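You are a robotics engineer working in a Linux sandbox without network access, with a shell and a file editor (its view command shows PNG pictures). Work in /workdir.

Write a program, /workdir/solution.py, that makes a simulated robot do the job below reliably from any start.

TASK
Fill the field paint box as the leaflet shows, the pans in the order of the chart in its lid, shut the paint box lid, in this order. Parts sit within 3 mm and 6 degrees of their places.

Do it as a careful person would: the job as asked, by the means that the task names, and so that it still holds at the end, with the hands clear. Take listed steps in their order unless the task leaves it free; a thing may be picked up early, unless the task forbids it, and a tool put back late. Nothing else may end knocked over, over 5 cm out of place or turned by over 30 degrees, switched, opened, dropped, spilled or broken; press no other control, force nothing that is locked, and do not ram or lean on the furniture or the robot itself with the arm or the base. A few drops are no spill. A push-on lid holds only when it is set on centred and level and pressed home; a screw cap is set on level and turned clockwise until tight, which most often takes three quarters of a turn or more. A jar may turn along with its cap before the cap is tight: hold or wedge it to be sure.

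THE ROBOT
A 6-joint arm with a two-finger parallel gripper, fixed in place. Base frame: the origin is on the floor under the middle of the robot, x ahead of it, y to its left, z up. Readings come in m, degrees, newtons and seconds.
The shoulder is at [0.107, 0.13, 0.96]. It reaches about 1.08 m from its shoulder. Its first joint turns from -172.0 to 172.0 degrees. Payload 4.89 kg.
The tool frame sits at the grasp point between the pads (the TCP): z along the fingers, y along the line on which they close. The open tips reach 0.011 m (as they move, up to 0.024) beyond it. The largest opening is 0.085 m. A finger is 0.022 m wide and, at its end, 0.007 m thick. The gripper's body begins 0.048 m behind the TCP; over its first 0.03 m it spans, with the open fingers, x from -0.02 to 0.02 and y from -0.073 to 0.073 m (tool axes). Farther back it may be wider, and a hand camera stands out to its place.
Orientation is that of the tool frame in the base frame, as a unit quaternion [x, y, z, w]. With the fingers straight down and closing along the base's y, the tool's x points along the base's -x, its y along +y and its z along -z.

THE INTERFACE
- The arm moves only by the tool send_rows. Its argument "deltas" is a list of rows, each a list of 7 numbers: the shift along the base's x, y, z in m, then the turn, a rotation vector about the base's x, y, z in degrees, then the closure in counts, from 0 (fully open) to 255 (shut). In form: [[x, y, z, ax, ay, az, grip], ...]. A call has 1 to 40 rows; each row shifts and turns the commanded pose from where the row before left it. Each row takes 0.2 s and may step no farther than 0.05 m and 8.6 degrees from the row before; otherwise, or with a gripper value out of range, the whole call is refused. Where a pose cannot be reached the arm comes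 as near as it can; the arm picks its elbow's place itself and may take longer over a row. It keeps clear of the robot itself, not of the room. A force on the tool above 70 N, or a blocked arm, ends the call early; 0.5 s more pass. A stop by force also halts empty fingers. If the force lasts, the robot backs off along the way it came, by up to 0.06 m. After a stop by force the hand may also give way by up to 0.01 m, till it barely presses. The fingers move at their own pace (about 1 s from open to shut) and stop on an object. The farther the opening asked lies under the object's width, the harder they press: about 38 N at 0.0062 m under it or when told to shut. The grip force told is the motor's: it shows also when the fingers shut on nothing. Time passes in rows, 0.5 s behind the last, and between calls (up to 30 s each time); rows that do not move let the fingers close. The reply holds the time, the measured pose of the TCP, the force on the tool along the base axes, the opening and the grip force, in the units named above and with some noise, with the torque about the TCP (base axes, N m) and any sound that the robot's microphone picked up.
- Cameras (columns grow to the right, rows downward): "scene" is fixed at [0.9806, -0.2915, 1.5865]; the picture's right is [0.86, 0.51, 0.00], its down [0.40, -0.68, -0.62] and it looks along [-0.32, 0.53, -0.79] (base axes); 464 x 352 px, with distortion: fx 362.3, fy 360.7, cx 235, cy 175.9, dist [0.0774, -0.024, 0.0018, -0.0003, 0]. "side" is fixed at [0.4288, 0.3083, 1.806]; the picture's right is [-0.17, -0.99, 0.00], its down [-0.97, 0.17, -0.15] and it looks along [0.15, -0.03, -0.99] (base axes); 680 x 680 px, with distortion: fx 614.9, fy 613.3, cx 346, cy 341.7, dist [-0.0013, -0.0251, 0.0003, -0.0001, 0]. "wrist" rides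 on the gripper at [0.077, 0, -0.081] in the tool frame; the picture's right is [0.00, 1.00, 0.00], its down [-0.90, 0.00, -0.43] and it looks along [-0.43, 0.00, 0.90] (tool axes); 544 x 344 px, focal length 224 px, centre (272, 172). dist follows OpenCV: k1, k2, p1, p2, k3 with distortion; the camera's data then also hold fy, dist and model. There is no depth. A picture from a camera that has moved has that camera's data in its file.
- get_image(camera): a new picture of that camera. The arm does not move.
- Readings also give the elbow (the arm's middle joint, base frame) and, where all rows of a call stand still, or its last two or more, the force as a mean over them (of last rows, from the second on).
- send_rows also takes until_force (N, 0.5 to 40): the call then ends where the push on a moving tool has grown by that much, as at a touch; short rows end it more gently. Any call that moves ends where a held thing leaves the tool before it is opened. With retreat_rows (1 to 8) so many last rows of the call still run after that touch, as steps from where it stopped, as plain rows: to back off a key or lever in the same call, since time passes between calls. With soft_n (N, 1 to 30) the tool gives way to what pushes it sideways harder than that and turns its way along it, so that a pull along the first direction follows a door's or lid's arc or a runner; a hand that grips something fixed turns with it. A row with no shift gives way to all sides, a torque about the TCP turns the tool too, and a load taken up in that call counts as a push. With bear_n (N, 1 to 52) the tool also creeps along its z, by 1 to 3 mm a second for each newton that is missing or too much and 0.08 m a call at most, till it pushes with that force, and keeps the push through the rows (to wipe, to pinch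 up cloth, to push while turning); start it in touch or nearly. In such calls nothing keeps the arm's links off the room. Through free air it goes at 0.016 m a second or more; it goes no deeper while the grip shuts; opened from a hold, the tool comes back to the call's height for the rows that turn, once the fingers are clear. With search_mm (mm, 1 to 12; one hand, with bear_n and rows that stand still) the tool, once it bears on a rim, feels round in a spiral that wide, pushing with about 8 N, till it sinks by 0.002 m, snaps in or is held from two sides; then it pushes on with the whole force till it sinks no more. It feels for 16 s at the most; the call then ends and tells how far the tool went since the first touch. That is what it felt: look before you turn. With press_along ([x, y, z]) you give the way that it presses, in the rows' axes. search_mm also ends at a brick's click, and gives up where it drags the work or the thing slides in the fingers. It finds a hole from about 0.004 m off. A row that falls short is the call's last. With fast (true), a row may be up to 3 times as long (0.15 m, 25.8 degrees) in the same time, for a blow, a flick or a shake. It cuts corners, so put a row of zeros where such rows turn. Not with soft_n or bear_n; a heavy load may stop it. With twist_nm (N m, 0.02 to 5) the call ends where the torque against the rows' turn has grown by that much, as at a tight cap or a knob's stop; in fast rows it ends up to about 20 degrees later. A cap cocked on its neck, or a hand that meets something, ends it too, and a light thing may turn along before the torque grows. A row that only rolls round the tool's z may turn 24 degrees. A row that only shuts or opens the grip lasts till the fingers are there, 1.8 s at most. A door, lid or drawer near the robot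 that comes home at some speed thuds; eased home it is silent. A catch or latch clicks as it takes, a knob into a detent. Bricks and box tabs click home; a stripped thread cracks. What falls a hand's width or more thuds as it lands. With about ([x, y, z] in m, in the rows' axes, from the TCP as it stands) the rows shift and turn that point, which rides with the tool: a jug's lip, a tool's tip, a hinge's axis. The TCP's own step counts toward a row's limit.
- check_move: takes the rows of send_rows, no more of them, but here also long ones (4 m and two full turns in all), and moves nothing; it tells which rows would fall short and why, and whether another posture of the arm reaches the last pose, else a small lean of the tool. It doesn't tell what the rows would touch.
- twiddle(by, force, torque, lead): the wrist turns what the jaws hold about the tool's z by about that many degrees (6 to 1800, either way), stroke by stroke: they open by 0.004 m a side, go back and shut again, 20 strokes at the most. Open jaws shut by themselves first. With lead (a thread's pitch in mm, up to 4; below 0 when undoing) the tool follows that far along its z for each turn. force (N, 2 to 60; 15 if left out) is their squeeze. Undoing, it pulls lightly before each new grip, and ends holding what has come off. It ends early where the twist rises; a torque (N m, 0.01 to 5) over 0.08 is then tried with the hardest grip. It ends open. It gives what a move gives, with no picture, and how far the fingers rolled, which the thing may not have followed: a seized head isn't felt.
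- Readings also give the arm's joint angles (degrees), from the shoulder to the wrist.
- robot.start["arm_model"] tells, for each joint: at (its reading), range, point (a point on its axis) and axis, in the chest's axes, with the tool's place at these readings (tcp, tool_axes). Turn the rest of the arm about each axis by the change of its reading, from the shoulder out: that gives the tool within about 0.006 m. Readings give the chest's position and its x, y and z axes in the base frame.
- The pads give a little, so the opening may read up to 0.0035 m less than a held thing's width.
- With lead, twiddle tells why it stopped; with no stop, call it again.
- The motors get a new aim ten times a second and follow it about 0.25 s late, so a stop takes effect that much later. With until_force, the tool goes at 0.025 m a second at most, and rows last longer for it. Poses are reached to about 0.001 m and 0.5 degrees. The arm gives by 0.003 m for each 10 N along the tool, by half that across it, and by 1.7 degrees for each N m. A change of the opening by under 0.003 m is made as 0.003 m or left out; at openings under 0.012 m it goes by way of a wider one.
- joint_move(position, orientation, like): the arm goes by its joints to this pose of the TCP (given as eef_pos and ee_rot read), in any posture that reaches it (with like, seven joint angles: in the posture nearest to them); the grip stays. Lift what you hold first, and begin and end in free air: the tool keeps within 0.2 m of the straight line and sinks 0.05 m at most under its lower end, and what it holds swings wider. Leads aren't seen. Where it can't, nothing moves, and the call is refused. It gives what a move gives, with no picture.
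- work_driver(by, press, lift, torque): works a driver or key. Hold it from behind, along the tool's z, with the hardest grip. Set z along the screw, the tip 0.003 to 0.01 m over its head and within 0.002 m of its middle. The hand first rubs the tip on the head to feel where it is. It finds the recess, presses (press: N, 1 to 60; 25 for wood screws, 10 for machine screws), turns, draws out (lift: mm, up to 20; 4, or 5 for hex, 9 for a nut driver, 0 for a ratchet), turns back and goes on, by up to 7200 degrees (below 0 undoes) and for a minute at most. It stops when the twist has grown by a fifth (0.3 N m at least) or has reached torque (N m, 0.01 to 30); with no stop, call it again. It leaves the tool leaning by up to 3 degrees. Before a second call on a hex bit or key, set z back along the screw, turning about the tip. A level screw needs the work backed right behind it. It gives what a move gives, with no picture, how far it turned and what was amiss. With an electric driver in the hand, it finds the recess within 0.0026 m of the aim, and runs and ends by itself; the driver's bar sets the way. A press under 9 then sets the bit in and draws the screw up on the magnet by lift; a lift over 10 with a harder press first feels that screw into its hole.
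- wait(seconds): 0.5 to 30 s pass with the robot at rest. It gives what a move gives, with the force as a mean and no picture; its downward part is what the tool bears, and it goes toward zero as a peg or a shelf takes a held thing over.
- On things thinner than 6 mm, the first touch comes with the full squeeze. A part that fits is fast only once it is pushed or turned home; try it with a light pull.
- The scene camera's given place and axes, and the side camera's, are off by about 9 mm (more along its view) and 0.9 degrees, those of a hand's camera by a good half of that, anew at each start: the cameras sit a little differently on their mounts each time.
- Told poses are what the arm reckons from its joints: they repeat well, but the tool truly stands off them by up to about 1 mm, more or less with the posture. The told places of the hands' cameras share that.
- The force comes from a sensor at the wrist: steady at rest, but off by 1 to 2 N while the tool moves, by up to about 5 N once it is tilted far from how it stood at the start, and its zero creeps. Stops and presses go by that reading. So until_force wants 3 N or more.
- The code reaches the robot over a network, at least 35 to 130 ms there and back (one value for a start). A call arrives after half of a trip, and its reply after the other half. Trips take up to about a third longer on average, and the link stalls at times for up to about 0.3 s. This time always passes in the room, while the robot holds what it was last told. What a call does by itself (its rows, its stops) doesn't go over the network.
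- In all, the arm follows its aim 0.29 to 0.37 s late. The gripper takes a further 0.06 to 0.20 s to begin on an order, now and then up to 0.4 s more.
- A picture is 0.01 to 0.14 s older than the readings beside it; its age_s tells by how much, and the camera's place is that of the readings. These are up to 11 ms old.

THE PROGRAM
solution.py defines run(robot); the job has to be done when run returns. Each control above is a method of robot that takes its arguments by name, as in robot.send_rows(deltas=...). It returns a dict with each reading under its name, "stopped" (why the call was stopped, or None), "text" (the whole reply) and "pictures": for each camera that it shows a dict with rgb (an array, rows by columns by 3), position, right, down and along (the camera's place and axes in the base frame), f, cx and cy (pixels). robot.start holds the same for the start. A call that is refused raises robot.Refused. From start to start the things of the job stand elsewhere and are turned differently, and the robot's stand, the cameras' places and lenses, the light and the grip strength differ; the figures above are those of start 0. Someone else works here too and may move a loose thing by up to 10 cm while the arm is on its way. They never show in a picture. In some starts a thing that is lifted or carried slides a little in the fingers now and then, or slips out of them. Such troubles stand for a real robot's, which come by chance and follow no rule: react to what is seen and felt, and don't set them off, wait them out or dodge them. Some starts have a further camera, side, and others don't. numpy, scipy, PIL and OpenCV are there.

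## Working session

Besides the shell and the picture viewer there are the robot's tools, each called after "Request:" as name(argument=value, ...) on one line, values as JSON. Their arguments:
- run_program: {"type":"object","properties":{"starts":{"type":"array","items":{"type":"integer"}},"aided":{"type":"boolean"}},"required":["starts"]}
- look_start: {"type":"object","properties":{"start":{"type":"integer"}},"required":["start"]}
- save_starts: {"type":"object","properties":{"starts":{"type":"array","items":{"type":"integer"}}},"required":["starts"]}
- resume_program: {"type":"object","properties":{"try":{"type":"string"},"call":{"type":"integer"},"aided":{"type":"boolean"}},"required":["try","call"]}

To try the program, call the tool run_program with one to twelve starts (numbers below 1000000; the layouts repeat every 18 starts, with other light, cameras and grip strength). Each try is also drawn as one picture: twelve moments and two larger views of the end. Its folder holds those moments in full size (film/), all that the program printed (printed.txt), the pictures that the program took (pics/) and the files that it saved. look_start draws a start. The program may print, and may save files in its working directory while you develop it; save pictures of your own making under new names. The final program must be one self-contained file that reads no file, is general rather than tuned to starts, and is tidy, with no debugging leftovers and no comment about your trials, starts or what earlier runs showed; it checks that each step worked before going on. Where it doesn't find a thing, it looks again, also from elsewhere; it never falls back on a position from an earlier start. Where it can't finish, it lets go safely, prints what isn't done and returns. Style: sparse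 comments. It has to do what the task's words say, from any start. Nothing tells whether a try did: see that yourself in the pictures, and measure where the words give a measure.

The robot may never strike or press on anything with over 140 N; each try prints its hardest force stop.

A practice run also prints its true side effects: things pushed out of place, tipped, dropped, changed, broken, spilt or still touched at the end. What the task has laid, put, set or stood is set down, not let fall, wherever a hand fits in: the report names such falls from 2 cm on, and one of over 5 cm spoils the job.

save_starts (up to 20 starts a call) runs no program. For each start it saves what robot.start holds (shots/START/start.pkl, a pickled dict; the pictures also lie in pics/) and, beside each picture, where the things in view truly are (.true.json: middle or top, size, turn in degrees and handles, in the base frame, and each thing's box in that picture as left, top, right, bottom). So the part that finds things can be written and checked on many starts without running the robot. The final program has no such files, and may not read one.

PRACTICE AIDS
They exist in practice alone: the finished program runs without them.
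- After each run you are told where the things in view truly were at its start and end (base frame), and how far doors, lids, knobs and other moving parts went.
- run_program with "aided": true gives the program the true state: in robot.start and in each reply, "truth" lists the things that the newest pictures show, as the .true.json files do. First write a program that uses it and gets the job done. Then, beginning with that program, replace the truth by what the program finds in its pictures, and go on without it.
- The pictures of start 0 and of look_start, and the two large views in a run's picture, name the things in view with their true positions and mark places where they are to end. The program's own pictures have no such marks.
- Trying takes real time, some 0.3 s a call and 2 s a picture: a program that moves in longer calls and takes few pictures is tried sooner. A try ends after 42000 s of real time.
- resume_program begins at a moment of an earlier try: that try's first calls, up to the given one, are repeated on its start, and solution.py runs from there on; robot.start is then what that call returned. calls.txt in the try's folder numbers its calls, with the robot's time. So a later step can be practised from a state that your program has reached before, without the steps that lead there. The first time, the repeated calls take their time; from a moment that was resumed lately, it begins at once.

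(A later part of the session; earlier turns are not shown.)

Request:
run_program(starts=[1008,1009,1010,1011,1012,1013])

```text
start 1008: the program ran to its end; ended at 1533 s after 715 calls; force stops 0; side effects: none; picture: runs/025_start1008/film.png
truly, at the start (base frame, m): pan holder middle [0.578, 0.479, 0.768], turned -45.0 degrees; paint pan middle [0.435, 0.383, 0.757], turned 130.0 degrees; paint pan middle [0.726, -0.029, 0.757], turned -24.0 degrees; paint pan middle [0.486, 0.233, 0.757], turned -62.0 degrees; paint pan middle [0.574, 0.16, 0.757], turned -75.0 degrees; paint pan middle [0.799, -0.086, 0.757], turned 61.0 degrees; paint pan middle [0.356, 0.385, 0.757], turned -9.0 degrees; paint pan middle [0.989, 0.202, 0.746], turned -135.0 degrees; paint pan middle [0.427, 0.297, 0.757], turned 72.0 degrees; paint pan middle [0.945, 0.269, 0.746], turned -46.0 degrees; paint pan middle [0.712, 0.416, 0.757], turned -56.0 degrees; paint pan middle [0.485, 0.619, 0.746], turned 37.0 degrees; paint pan middle [0.803, -0.018, 0.757], turned -157.0 degrees; travel brush middle [0.931, 0.168, 0.762], turned -45.0 degrees; gouache tube middle [0.863, 0.123, 0.757], turned -96.0 degrees; small sponge middle [1.002, 0.061, 0.755], turned 62.0 degrees
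truly, at the end (base frame, m): pan holder middle [0.653, 0.254, 0.764], turned -45.0 degrees; paint pan middle [0.628, 0.321, 0.764], turned 134.0 degrees; paint pan middle [0.646, 0.302, 0.764], turned 135.0 degrees; paint pan middle [0.665, 0.283, 0.764], turned -45.0 degrees; paint pan middle [0.683, 0.265, 0.764], turned -45.0 degrees; paint pan middle [0.702, 0.247, 0.764], turned 135.0 degrees; paint pan middle [0.72, 0.228, 0.764], turned -46.0 degrees; paint pan middle [0.585, 0.278, 0.764], turned -45.0 degrees; paint pan middle [0.604, 0.26, 0.764], turned 135.0 degrees; paint pan middle [0.622, 0.242, 0.764], turned -45.0 degrees; paint pan middle [0.641, 0.223, 0.764], turned -45.0 degrees; paint pan middle [0.659, 0.205, 0.764], turned -44.0 degrees; paint pan middle [0.678, 0.186, 0.764], turned 135.0 degrees; travel brush middle [0.586, 0.216, 0.761], turned -46.0 degrees; gouache tube middle [0.661, 0.14, 0.761], turned -46.0 degrees; small sponge middle [0.706, 0.157, 0.763], turned -46.0 degrees
The box is filled and shut.

start 1009: the program ran to its end; ended at 1581 s after 710 calls; force stops 0; side effects: none; picture: runs/025_start1009/film.png
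truly, at the start (base frame, m): pan holder middle [0.648, 0.549, 0.768], turned -45.0 degrees; paint pan middle [0.473, 0.554, 0.746], turned 85.0 degrees; paint pan middle [0.785, 0.089, 0.757], turned -147.0 degrees; paint pan middle [0.863, 0.213, 0.757], turned -160.0 degrees; paint pan middle [0.886, 0.434, 0.754], turned -27.0 degrees; paint pan middle [0.91, -0.074, 0.746], turned -116.0 degrees; paint pan middle [0.385, 0.503, 0.746], turned 23.0 degrees; paint pan middle [1.026, 0.281, 0.757], turned 60.0 degrees; paint pan middle [0.605, 0.455, 0.757], turned 5.0 degrees; paint pan middle [0.942, 0.417, 0.746], turned -75.0 degrees; paint pan middle [0.655, 0.226, 0.757], turned 1.0 degrees; paint pan middle [0.511, 0.593, 0.75], turned 144.0 degrees; paint pan middle [0.897, 0.01, 0.757], turned 53.0 degrees; travel brush middle [1.002, 0.238, 0.762], turned -45.0 degrees; gouache tube middle [0.905, 0.179, 0.757], turned -121.0 degrees; small sponge middle [0.94, 0.119, 0.759], turned 38.0 degrees
truly, at the end (base frame, m): pan holder middle [0.723, 0.324, 0.764], turned -45.0 degrees; paint pan middle [0.698, 0.392, 0.764], turned 135.0 degrees; paint pan middle [0.716, 0.373, 0.764], turned -45.0 degrees; paint pan middle [0.735, 0.354, 0.764], turned -45.0 degrees; paint pan middle [0.753, 0.335, 0.764], turned 135.0 degrees; paint pan middle [0.772, 0.317, 0.764], turned -45.0 degrees; paint pan middle [0.79, 0.3, 0.764], turned -45.0 degrees; paint pan middle [0.656, 0.35, 0.764], turned 135.0 degrees; paint pan middle [0.674, 0.331, 0.764], turned 135.0 degrees; paint pan middle [0.692, 0.313, 0.764], turned -45.0 degrees; paint pan middle [0.711, 0.294, 0.764], turned -45.0 degrees; paint pan middle [0.729, 0.276, 0.764], turned 135.0 degrees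; paint pan middle [0.748, 0.258, 0.764], turned -45.0 degrees; travel brush middle [0.658, 0.288, 0.761], turned -46.0 degrees; gouache tube middle [0.732, 0.211, 0.761], turned -45.0 degrees; small sponge middle [0.779, 0.231, 0.763], turned -42.0 degrees
The box is filled and shut.

start 1010: the program ran to its end; ended at 1160 s after 567 calls; force stops 0; side effects: none; picture: runs/025_start1010/film.png
truly, at the start (base frame, m): pan holder middle [0.436, 0.62, 0.768], turned -45.0 degrees; paint pan middle [0.226, 0.626, 0.746], turned -150.0 degrees; paint pan middle [0.569, 0.102, 0.752], turned 112.0 degrees; paint pan middle [0.506, 0.534, 0.757], turned 164.0 degrees; paint pan middle [0.573, 0.223, 0.757], turned -87.0 degrees; paint pan middle [0.771, 0.075, 0.746], turned 55.0 degrees; paint pan middle [0.164, 0.585, 0.746], turned 176.0 degrees; paint pan middle [0.742, 0.221, 0.757], turned 157.0 degrees; paint pan middle [0.325, 0.477, 0.757], turned -90.0 degrees; paint pan middle [0.741, 0.482, 0.746], turned -138.0 degrees; paint pan middle [0.563, 0.552, 0.757], turned -36.0 degrees; paint pan middle [0.363, 0.546, 0.757], turned 74.0 degrees; paint pan middle [0.763, 0.175, 0.757], turned 105.0 degrees; travel brush middle [0.79, 0.309, 0.762], turned -45.0 degrees; gouache tube middle [0.681, 0.262, 0.757], turned -156.0 degrees; small sponge middle [0.812, 0.141, 0.748], turned -15.0 degrees
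truly, at the end (base frame, m): pan holder middle [0.511, 0.394, 0.764], turned -45.0 degrees; paint pan middle [0.486, 0.461, 0.764], turned -45.0 degrees; paint pan middle [0.523, 0.425, 0.764], turned 135.0 degrees; paint pan middle [0.541, 0.406, 0.764], turned -45.0 degrees; paint pan middle [0.56, 0.388, 0.764], turned 135.0 degrees; paint pan middle [0.578, 0.369, 0.764], turned 135.0 degrees; paint pan middle [0.443, 0.419, 0.764], turned 135.0 degrees; paint pan middle [0.462, 0.401, 0.764], turned -45.0 degrees; paint pan middle [0.481, 0.382, 0.764], turned -45.0 degrees; paint pan middle [0.499, 0.364, 0.764], turned -45.0 degrees; paint pan middle [0.518, 0.345, 0.764], turned -45.0 degrees; paint pan middle [0.536, 0.327, 0.764], turned 135.0 degrees; travel brush middle [0.445, 0.358, 0.761], turned -45.0 degrees; gouache tube middle [0.52, 0.283, 0.761], turned -45.0 degrees; small sponge middle [0.564, 0.298, 0.763], turned -45.0 degrees; water cup middle [0.607, 0.341, 0.764], turned -110.0 degrees
The box is filled and shut.

start 1011: the program ran to its end; ended at 1156 s after 559 calls; force stops 0; side effects: none; picture: runs/025_start1011/film.png
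truly, at the start (base frame, m): pan holder middle [0.578, 0.549, 0.768], turned -45.0 degrees; paint pan middle [0.467, 0.444, 0.757], turned -45.0 degrees; paint pan middle [0.876, 0.244, 0.757], turned 65.0 degrees; paint pan middle [0.709, 0.493, 0.757], turned -6.0 degrees; paint pan middle [0.518, 0.289, 0.757], turned -130.0 degrees; paint pan middle [0.785, 0.037, 0.757], turned 22.0 degrees; paint pan middle [0.419, 0.416, 0.757], turned 146.0 degrees; paint pan middle [0.773, 0.115, 0.757], turned 47.0 degrees; paint pan middle [0.288, 0.521, 0.746], turned -139.0 degrees; paint pan middle [0.762, 0.204, 0.757], turned -144.0 degrees; paint pan middle [0.503, 0.38, 0.757], turned 25.0 degrees; paint pan middle [0.46, 0.503, 0.757], turned -45.0 degrees; paint pan middle [0.92, 0.172, 0.757], turned 97.0 degrees; travel brush middle [0.931, 0.238, 0.762], turned -45.0 degrees; gouache tube middle [0.991, 0.266, 0.747], turned -34.0 degrees; small sponge middle [0.845, -0.028, 0.748], turned -43.0 degrees
truly, at the end (base frame, m): pan holder middle [0.652, 0.324, 0.764], turned -45.0 degrees; paint pan middle [0.627, 0.391, 0.764], turned -45.0 degrees; paint pan middle [0.646, 0.372, 0.764], turned 134.0 degrees; paint pan middle [0.664, 0.354, 0.764], turned 135.0 degrees; paint pan middle [0.683, 0.336, 0.764], turned -46.0 degrees; paint pan middle [0.701, 0.317, 0.764], turned -46.0 degrees; paint pan middle [0.719, 0.298, 0.764], turned 134.0 degrees; paint pan middle [0.585, 0.349, 0.764], turned 135.0 degrees; paint pan middle [0.603, 0.33, 0.764], turned -46.0 degrees; paint pan middle [0.622, 0.312, 0.764], turned -46.0 degrees; paint pan middle [0.64, 0.294, 0.764], turned -45.0 degrees; paint pan middle [0.659, 0.275, 0.764], turned -46.0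 degrees; paint pan middle [0.677, 0.257, 0.764], turned 135.0 degrees; travel brush middle [0.586, 0.287, 0.761], turned -45.0 degrees; gouache tube middle [0.661, 0.212, 0.761], turned -46.0 degrees; small sponge middle [0.706, 0.227, 0.763], turned -45.0 degrees
The box is filled and shut.

start 1012: the program ran to its end; ended at 1099 s after 538 calls; force stops 0; side effects: none; picture: runs/025_start1012/film.png
truly, at the start (base frame, m): pan holder middle [0.726, -0.401, 0.768], turned -135.0 degrees; paint pan middle [0.739, -0.248, 0.752], turned 5.0 degrees; paint pan middle [0.28, -0.638, 0.757], turned -159.0 degrees; paint pan middle [0.303, -0.489, 0.757], turned -146.0 degrees; paint pan middle [0.579, -0.639, 0.757], turned -171.0 degrees; paint pan middle [0.185, -0.579, 0.757], turned 158.0 degrees; paint pan middle [0.613, -0.21, 0.757], turned -135.0 degrees; paint pan middle [0.375, -0.706, 0.757], turned -113.0 degrees; paint pan middle [0.571, -0.252, 0.757], turned -135.0 degrees; paint pan middle [0.38, -0.619, 0.757], turned -75.0 degrees; paint pan middle [0.298, -0.55, 0.757], turned 99.0 degrees; paint pan middle [0.675, -0.313, 0.757], turned 34.0 degrees; paint pan middle [0.287, -0.86, 0.746], turned -45.0 degrees; travel brush middle [0.415, -0.754, 0.762], turned -135.0 degrees; gouache tube middle [0.315, -0.688, 0.757], turned 74.0 degrees; small sponge middle [0.215, -0.744, 0.748], turned 152.0 degrees
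truly, at the end (base frame, m): pan holder middle [0.501, -0.475, 0.764], turned -135.0 degrees; paint pan middle [0.568, -0.45, 0.764], turned 45.0 degrees; paint pan middle [0.549, -0.468, 0.764], turned 45.0 degrees; paint pan middle [0.531, -0.487, 0.764], turned -136.0 degrees; paint pan middle [0.512, -0.505, 0.764], turned -136.0 degrees; paint pan middle [0.494, -0.524, 0.764], turned -135.0 degrees; paint pan middle [0.476, -0.542, 0.764], turned -135.0 degrees; paint pan middle [0.525, -0.408, 0.764], turned -135.0 degrees; paint pan middle [0.507, -0.426, 0.764], turned -135.0 degrees; paint pan middle [0.488, -0.444, 0.764], turned 45.0 degrees; paint pan middle [0.47, -0.463, 0.764], turned -135.0 degrees; paint pan middle [0.452, -0.482, 0.764], turned 45.0 degrees; paint pan middle [0.433, -0.5, 0.764], turned -135.0 degrees; travel brush middle [0.464, -0.409, 0.761], turned -135.0 degrees; gouache tube middle [0.389, -0.485, 0.761], turned -136.0 degrees; small sponge middle [0.404, -0.529, 0.763], turned 45.0 degrees
The box is filled and shut.

start 1013: the program ran to its end; ended at 1208 s after 548 calls; force stops 0; side effects: none; picture: runs/025_start1013/film.png
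truly, at the start (base frame, m): pan holder middle [0.472, 0.655, 0.768], turned -45.0 degrees; paint pan middle [0.343, 0.655, 0.757], turned -143.0 degrees; paint pan middle [0.673, 0.25, 0.757], turned -105.0 degrees; paint pan middle [0.382, 0.433, 0.757], turned -72.0 degrees; paint pan middle [0.48, 0.309, 0.757], turned -135.0 degrees; paint pan middle [0.945, 0.235, 0.746], turned -43.0 degrees; paint pan middle [0.221, 0.572, 0.752], turned 64.0 degrees; paint pan middle [0.81, 0.299, 0.757], turned -145.0 degrees; paint pan middle [0.36, 0.493, 0.757], turned 78.0 degrees; paint pan middle [0.688, 0.494, 0.757], turned 46.0 degrees; paint pan middle [0.61, 0.629, 0.757], turned -173.0 degrees; paint pan middle [0.274, 0.601, 0.757], turned -125.0 degrees; paint pan middle [0.843, 0.112, 0.746], turned -38.0 degrees; travel brush middle [0.825, 0.344, 0.762], turned -45.0 degrees; gouache tube middle [0.732, 0.289, 0.757], turned -26.0 degrees; small sponge middle [0.92, 0.335, 0.757], turned 102.0 degrees
truly, at the end (base frame, m): pan holder middle [0.546, 0.43, 0.764], turned -45.0 degrees; paint pan middle [0.521, 0.497, 0.764], turned -45.0 degrees; paint pan middle [0.539, 0.479, 0.764], turned -45.0 degrees; paint pan middle [0.558, 0.46, 0.764], turned -45.0 degrees; paint pan middle [0.576, 0.442, 0.764], turned -45.0 degrees; paint pan middle [0.594, 0.424, 0.764], turned -45.0 degrees; paint pan middle [0.613, 0.405, 0.764], turned -45.0 degrees; paint pan middle [0.478, 0.455, 0.764], turned -45.0 degrees; paint pan middle [0.497, 0.437, 0.764], turned 135.0 degrees; paint pan middle [0.515, 0.418, 0.764], turned 135.0 degrees; paint pan middle [0.534, 0.4, 0.764], turned 135.0 degrees; paint pan middle [0.552, 0.382, 0.764], turned 135.0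 degrees; paint pan middle [0.571, 0.363, 0.764], turned -46.0 degrees; travel brush middle [0.481, 0.393, 0.761], turned -45.0 degrees; gouache tube middle [0.556, 0.319, 0.761], turned -46.0 degrees; small sponge middle [0.6, 0.334, 0.763], turned 135.0 degrees
The box is filled and shut.
```

```bash
cd /workdir; ls runs/025_start1009/pics | wc -l; ls runs/025_start1009/pics | tail -6; tail -130 runs/025_start1009/calls.txt | cut -c1-150 | head -8; grep -n "get_image" runs/025_start1009/calls.txt | tail -24 | cut -c1-60 | tr '\n' ';'
```

```text
346
724_wrist.json
724_wrist.png
726_wrist.json
726_wrist.png
735_wrist.json
735_wrist.png
581 1312.9 s send_rows
582 1313.0 s get_image
583 1318.0 s send_rows
584 1322.3 s send_rows
585 1322.4 s get_image
586 1324.4 s send_rows
587 1326.5 s send_rows
588 1328.3 s send_rows
555:555 1255.5 s get_image;558:558 1260.6 s get_image;560:560 1264.9 s get_image;563:563 1271.0 s get_image;567:567 1277.1 s get_image;570:570 1284.1 s get_image;577:577 1296.7 s get_image;580:580 1304.5 s get_image;582:582 1313.0 s get_image;585:585 1322.4 s get_image;589:589 1328.3 s get_image;592:592 1336.9 s get_image;600:600 1351.8 s get_image;620:620 1394.0 s get_image;638:638 1427.3 s get_image;640:640 1430.3 s get_image;642:642 1436.9 s get_image;646:646 1451.4 s get_image;650:650 1458.0 s get_image;653:653 1464.6 s get_image;664:664 1485.2 s get_image;666:666 1487.8 s get_image;668:668 1489.9 s get_image;677:677 1520.3 s get_image;
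```

```bash
cd /workdir && ls runs/025_start1009 && cat runs/025_start1009/printed.txt && wc -l src/*.py
```

```text
calls.txt
film
film.png
pics
printed.txt
solution.py
The box is filled and shut.
   196 src/p1_base.py
   148 src/p2_parts.py
   170 src/p3_vision.py
   190 src/p4_find.py
   425 src/p4_things.py
   167 src/p5_arm.py
   170 src/p6_plan.py
   243 src/p7_bench.py
   396 src/p8_hand.py
   212 src/p9_job.py
  2317 total
```

```bash
cd /workdir && cat src/p9_job.py
```

```text
# ---------------------------------------------------------------- the job

STEPS = [(Holder, None), *[(Pan, k) for k in range(len(CELLS))], *[(kind, None) for kind in (Cup, Sponge, Brush, Tube)]]
CENTRED, NEAR_ENOUGH, TOLERANCE, ROUGHLY, STRAIGHT_ENOUGH = 1.4, 2.4, 3.0, 4.5, 5.0
FORK, LAST_ANGLE, FIRM_PRESS, HARDEST_PRESS, CLEAR_HEIGHT = 34.0, 5.7, 12.0, 48.0, 150.0


def name_of(kind, colour):
    return kind.name if colour is None else f"{kind.name} {colour + 1}"


class Job:
    def __init__(self, robot):
        self.arm = Arm(robot)
        self.bench = Bench(self.arm)
        self.hand, self.shut, self.placings = Hand(self.bench), False, collections.Counter()

    def sits_well(self, thing):
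        """The cup and the sponge have wide bays, so more is asked of them at first."""
        distance, angle = thing.misfit(self.bench.seat(thing))
        allowed = CENTRED + 0.3 * self.placings[type(thing)] if type(thing) in (Cup, Sponge) else NEAR_ENOUGH
        return thing.fit > thing.sure - 0.2 and distance < min(allowed, NEAR_ENOUGH) and angle < STRAIGHT_ENOUGH

    def gauge(self, thing, view):
        bench, thing.stowed = self.bench, True
        bench.track(view)
        thing.gauge(view, bench.screens(), bench.seat(thing))
        thing.stowed = self.sits_well(thing)
        log("verify", thing.fit, thing.at - bench.seat(thing)[:3, 3], thing.misfit(bench.seat(thing)))

    def view_down(self, target, distance):
        view = self.bench.look_at(target, distance, lambda d: 200 * abs(d[1]) + 100 * abs(d[0]))
        if view is None:
            raise Trouble("there is no view of the box")
        return view

    def centre(self, rod):
        """Measure a rod in its bay, and nudge it until it lies in the middle."""
        for nudges_left in range(5, -1, -1):
            self.gauge(rod, self.view_down(self.bench.seat(rod)[:3, 3], 150))
            seat = self.bench.seat(rod)
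            rod.stowed = rod.fit > rod.sure and rod.in_bay(seat)
            if not rod.stowed or not nudges_left or rod.misfit(seat)[0] < CENTRED + 0.2 * (5 - nudges_left):
                break
            self.hand.nudge(rod, seat)

    def neighbours(self, thing):
        """The loose things that may be in the fingers' way, nearest first."""
        gaps = {t: clearance(np.eye(4)[None], thing.blocks(), t.blocks(), 60)[0]
                for t in self.bench.things if t is not thing and not t.stowed}
        return sorted((t for t in gaps if gaps[t] < 35), key=gaps.get)

    def advance(self, thing, views):
        """One transfer that brings the thing to its seat, or nearer to that."""
        hand, named = self.hand, type(thing) is not Pan or thing.colour is not None
        if isinstance(thing, Rod) and thing.in_bay(self.bench.seat(thing)):
            return self.centre(thing)
        thing.stowed = named and self.sits_well(thing)
        if thing.stowed:
            return
        transfer = named and hand.to_seat(thing)
        for other in () if transfer else [thing, *self.neighbours(thing)]:
            transfer = hand.to_stage(other)
            if transfer:
                thing = other
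                break
        if not transfer:
            return hand.drag(thing)
        log("plan", thing.name, thing.colour, lean(transfer.pick.T), transfer.grip.width, transfer.pick.opening, transfer.stage is not None and transfer.stage[:3, 3])
        hand.take(thing, transfer, views)
        hand.put(thing, transfer.grip, transfer.stage)
        self.placings[type(thing)] += transfer.stage is None
        if transfer.stage is None and isinstance(thing, Rod):
            self.centre(thing)
        elif transfer.stage is None:
            self.arm.grip(min(self.arm.gap + 20, 55))
            self.gauge(thing, self.arm.look())

    def stow(self, kind, colour):
        troubles = collections.Counter()
        for _ in range(16):
            try:
                thing, views = self.bench.locate(kind, colour)
                self.advance(thing, views)
                if thing.stowed:
                    return
            except Trouble as trouble:
                self.hand.recover()
                troubles[str(trouble)] += 1
                if troubles[str(trouble)] == (1 if isinstance(trouble, NotFound) else 5):
                    break
        log("TROUBLE gave up")
        print(f"The {name_of(kind, colour)} is not stowed:", "; ".join(troubles) or "it does not sit in its place")

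    def fork_pose(self, angle, yaw):
        """The open fingers astride the lid's free edge."""
        edge_middle = apply(self.bench.box @ lid_pose(angle), (0, 19 - 2 * BOX_Y, LID_DEPTH / 2))
        return (shift(*edge_middle) @ attitude(self.bench.box) @ turn(X, np.clip(80 - angle, 0, 40))
                @ tool_pose((0, 0, 0), yaw) @ shift(z=-tip_reach(FORK)))

    def lower_lid(self):
        """Push the lid over its dead point, and let it down on the front finger."""
        arm, bench = self.arm, self.bench
        ways = [[self.fork_pose(a, yaw) for a in np.linspace(bench.lid_angle, LAST_ANGLE, 40)] for yaw in (0, 180)]
        way = min(ways, key=lambda w: abs(arm.solve(w)[2]).max())
        if not bench.plan.travel(shift(z=40) @ way[0], FORK):
            raise Trouble("there is no way to the lid")
        if arm.move(way[0], stride=5, until_force=TOUCH) and arm.send(way, until_force=10):
            arm.move(shift(y=-16) @ way[-1], stride=2)
            arm.move(shift(y=-26, z=45) @ way[-1])
        else:
            arm.move(arm.aimed @ shift(z=-50), stride=5)

    def lid_is_open(self):
        """Whether the chart still shows where it did."""
        lid = self.bench.lid
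        view = self.bench.look_at(apply(lid, SWATCHES.mean(0) - 40 * Z), 220, lambda d: 2 * between(d, 1.5 * Z - Y))
        if view is None:
            raise Trouble("there is no view of the lid")
        found = align(lambda x: [inv(view.pose) @ lid @ twist(x)], [(view, LID)], (3, 3, 3, 1, 1, 1))[1]
        log("lid open", share(found, 40))
        return share(found, 40) > 0.45

    def press_lid(self):
        """Press on the lid's front until its catch has clicked and it sinks no more; feel that it stays down."""
        arm, clicked, height, self.bench.lid_angle = self.arm, False, HOVER, 0.0
        front = (0, 12 - BOX_Y, BOX_TOP + LID_DEPTH + tip_reach(0))
        tops = [self.bench.box @ tool_pose(front, yaw) for yaw in (0, 180)]
        top = min(tops, key=lambda T: abs(arm.solve(T)[2][0]))
        if not self.bench.plan.travel(shift(z=30) @ top, 0):
            raise Trouble("there is no way to the lid")
        for push in arm.creep(top, 11, 1.0, 18):
            clicked |= "click" in arm.heard
            before, height = height, arm.pose[2, 3] - top[2, 3]
            log("press", 0, height, push, arm.heard)
            if height < -3 or push > (FIRM_PRESS if clicked and before - height < 0.5 else HARDEST_PRESS):
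                break
        arm.move(shift(z=9) @ top, stride=4)
        touched = any(push > 2.5 for push in arm.creep(top, 9, 1.0, 5))
        self.shut = touched and abs(arm.pose[2, 3] - top[2, 3]) < 2.5
        log("feel", touched, arm.pose[2, 3] - top[2, 3], arm.force)
        arm.move(shift(z=CLEAR_HEIGHT) @ top)

    def shut_lid(self):
        is_open = True
        for _ in range(3):
            if is_open:
                self.lower_lid()
                is_open = self.lid_is_open()
            if not is_open:
                self.press_lid()
            if self.shut:
                return

    def still_stowed(self, thing, views):
        seat = self.bench.seat(thing)
        for view in sorted(views, key=lambda v: norm(v.eye - thing.at)):
            other = copy.copy(thing)
            other.gauge(view, self.bench.screens(), seat)
            log("final", thing.name, thing.colour, other.fit, other.at - seat[:3, 3], other.fit > thing.sure - 0.2 and other.misfit(seat)[0] < ROUGHLY)
            if other.fit > thing.sure - 0.2:
                return other.misfit(seat)[0] < ROUGHLY
        return False

    def check_box(self):
        """Look over all that has been stowed."""
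        bench = self.bench
        views = [self.view_down((x, -15, 10), 170) for x in (-45, 55)]
        for view in views:
            bench.track(view)
        for thing in bench.things:
            if thing.stowed and type(thing) is not Holder:
                thing.stowed = self.still_stowed(thing, views)
        log("box", bench.box[:3, 3], rotvec(bench.box))

    def steps_left(self):
        things = [self.bench.get(*step) for step in STEPS]
        return [step for step, thing in zip(STEPS, things) if not (thing and thing.stowed)]

    def fill(self):
        for step in self.steps_left():
            self.stow(*step)
            if STEPS[0] in self.steps_left():
                raise Trouble("the holder is not in the box")

    def work(self):
        self.bench.take_stock()
        log("stock", len(self.bench.things), self.bench.leaflet.T[:3, 3])
        self.fill()
        self.check_box()
        self.fill()
        if not self.steps_left():
            self.shut_lid()

    def report(self):
        undone = [name_of(*step) for step in self.steps_left()]
        undone += [f"centring the {t.name}" for t in self.bench.things
                   if t.stowed and t.misfit(self.bench.seat(t))[0] > TOLERANCE]
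        undone += ["shutting the lid"] * (not self.shut)
        print(f"Not done: {', '.join(undone)}." if undone else "The box is filled and shut.")


def run(robot):
    job = Job(robot)
    try:
        job.work()
    except Exception as trouble:
        print("Stopped:", trouble)
        job.hand.recover()
    job.report()
```

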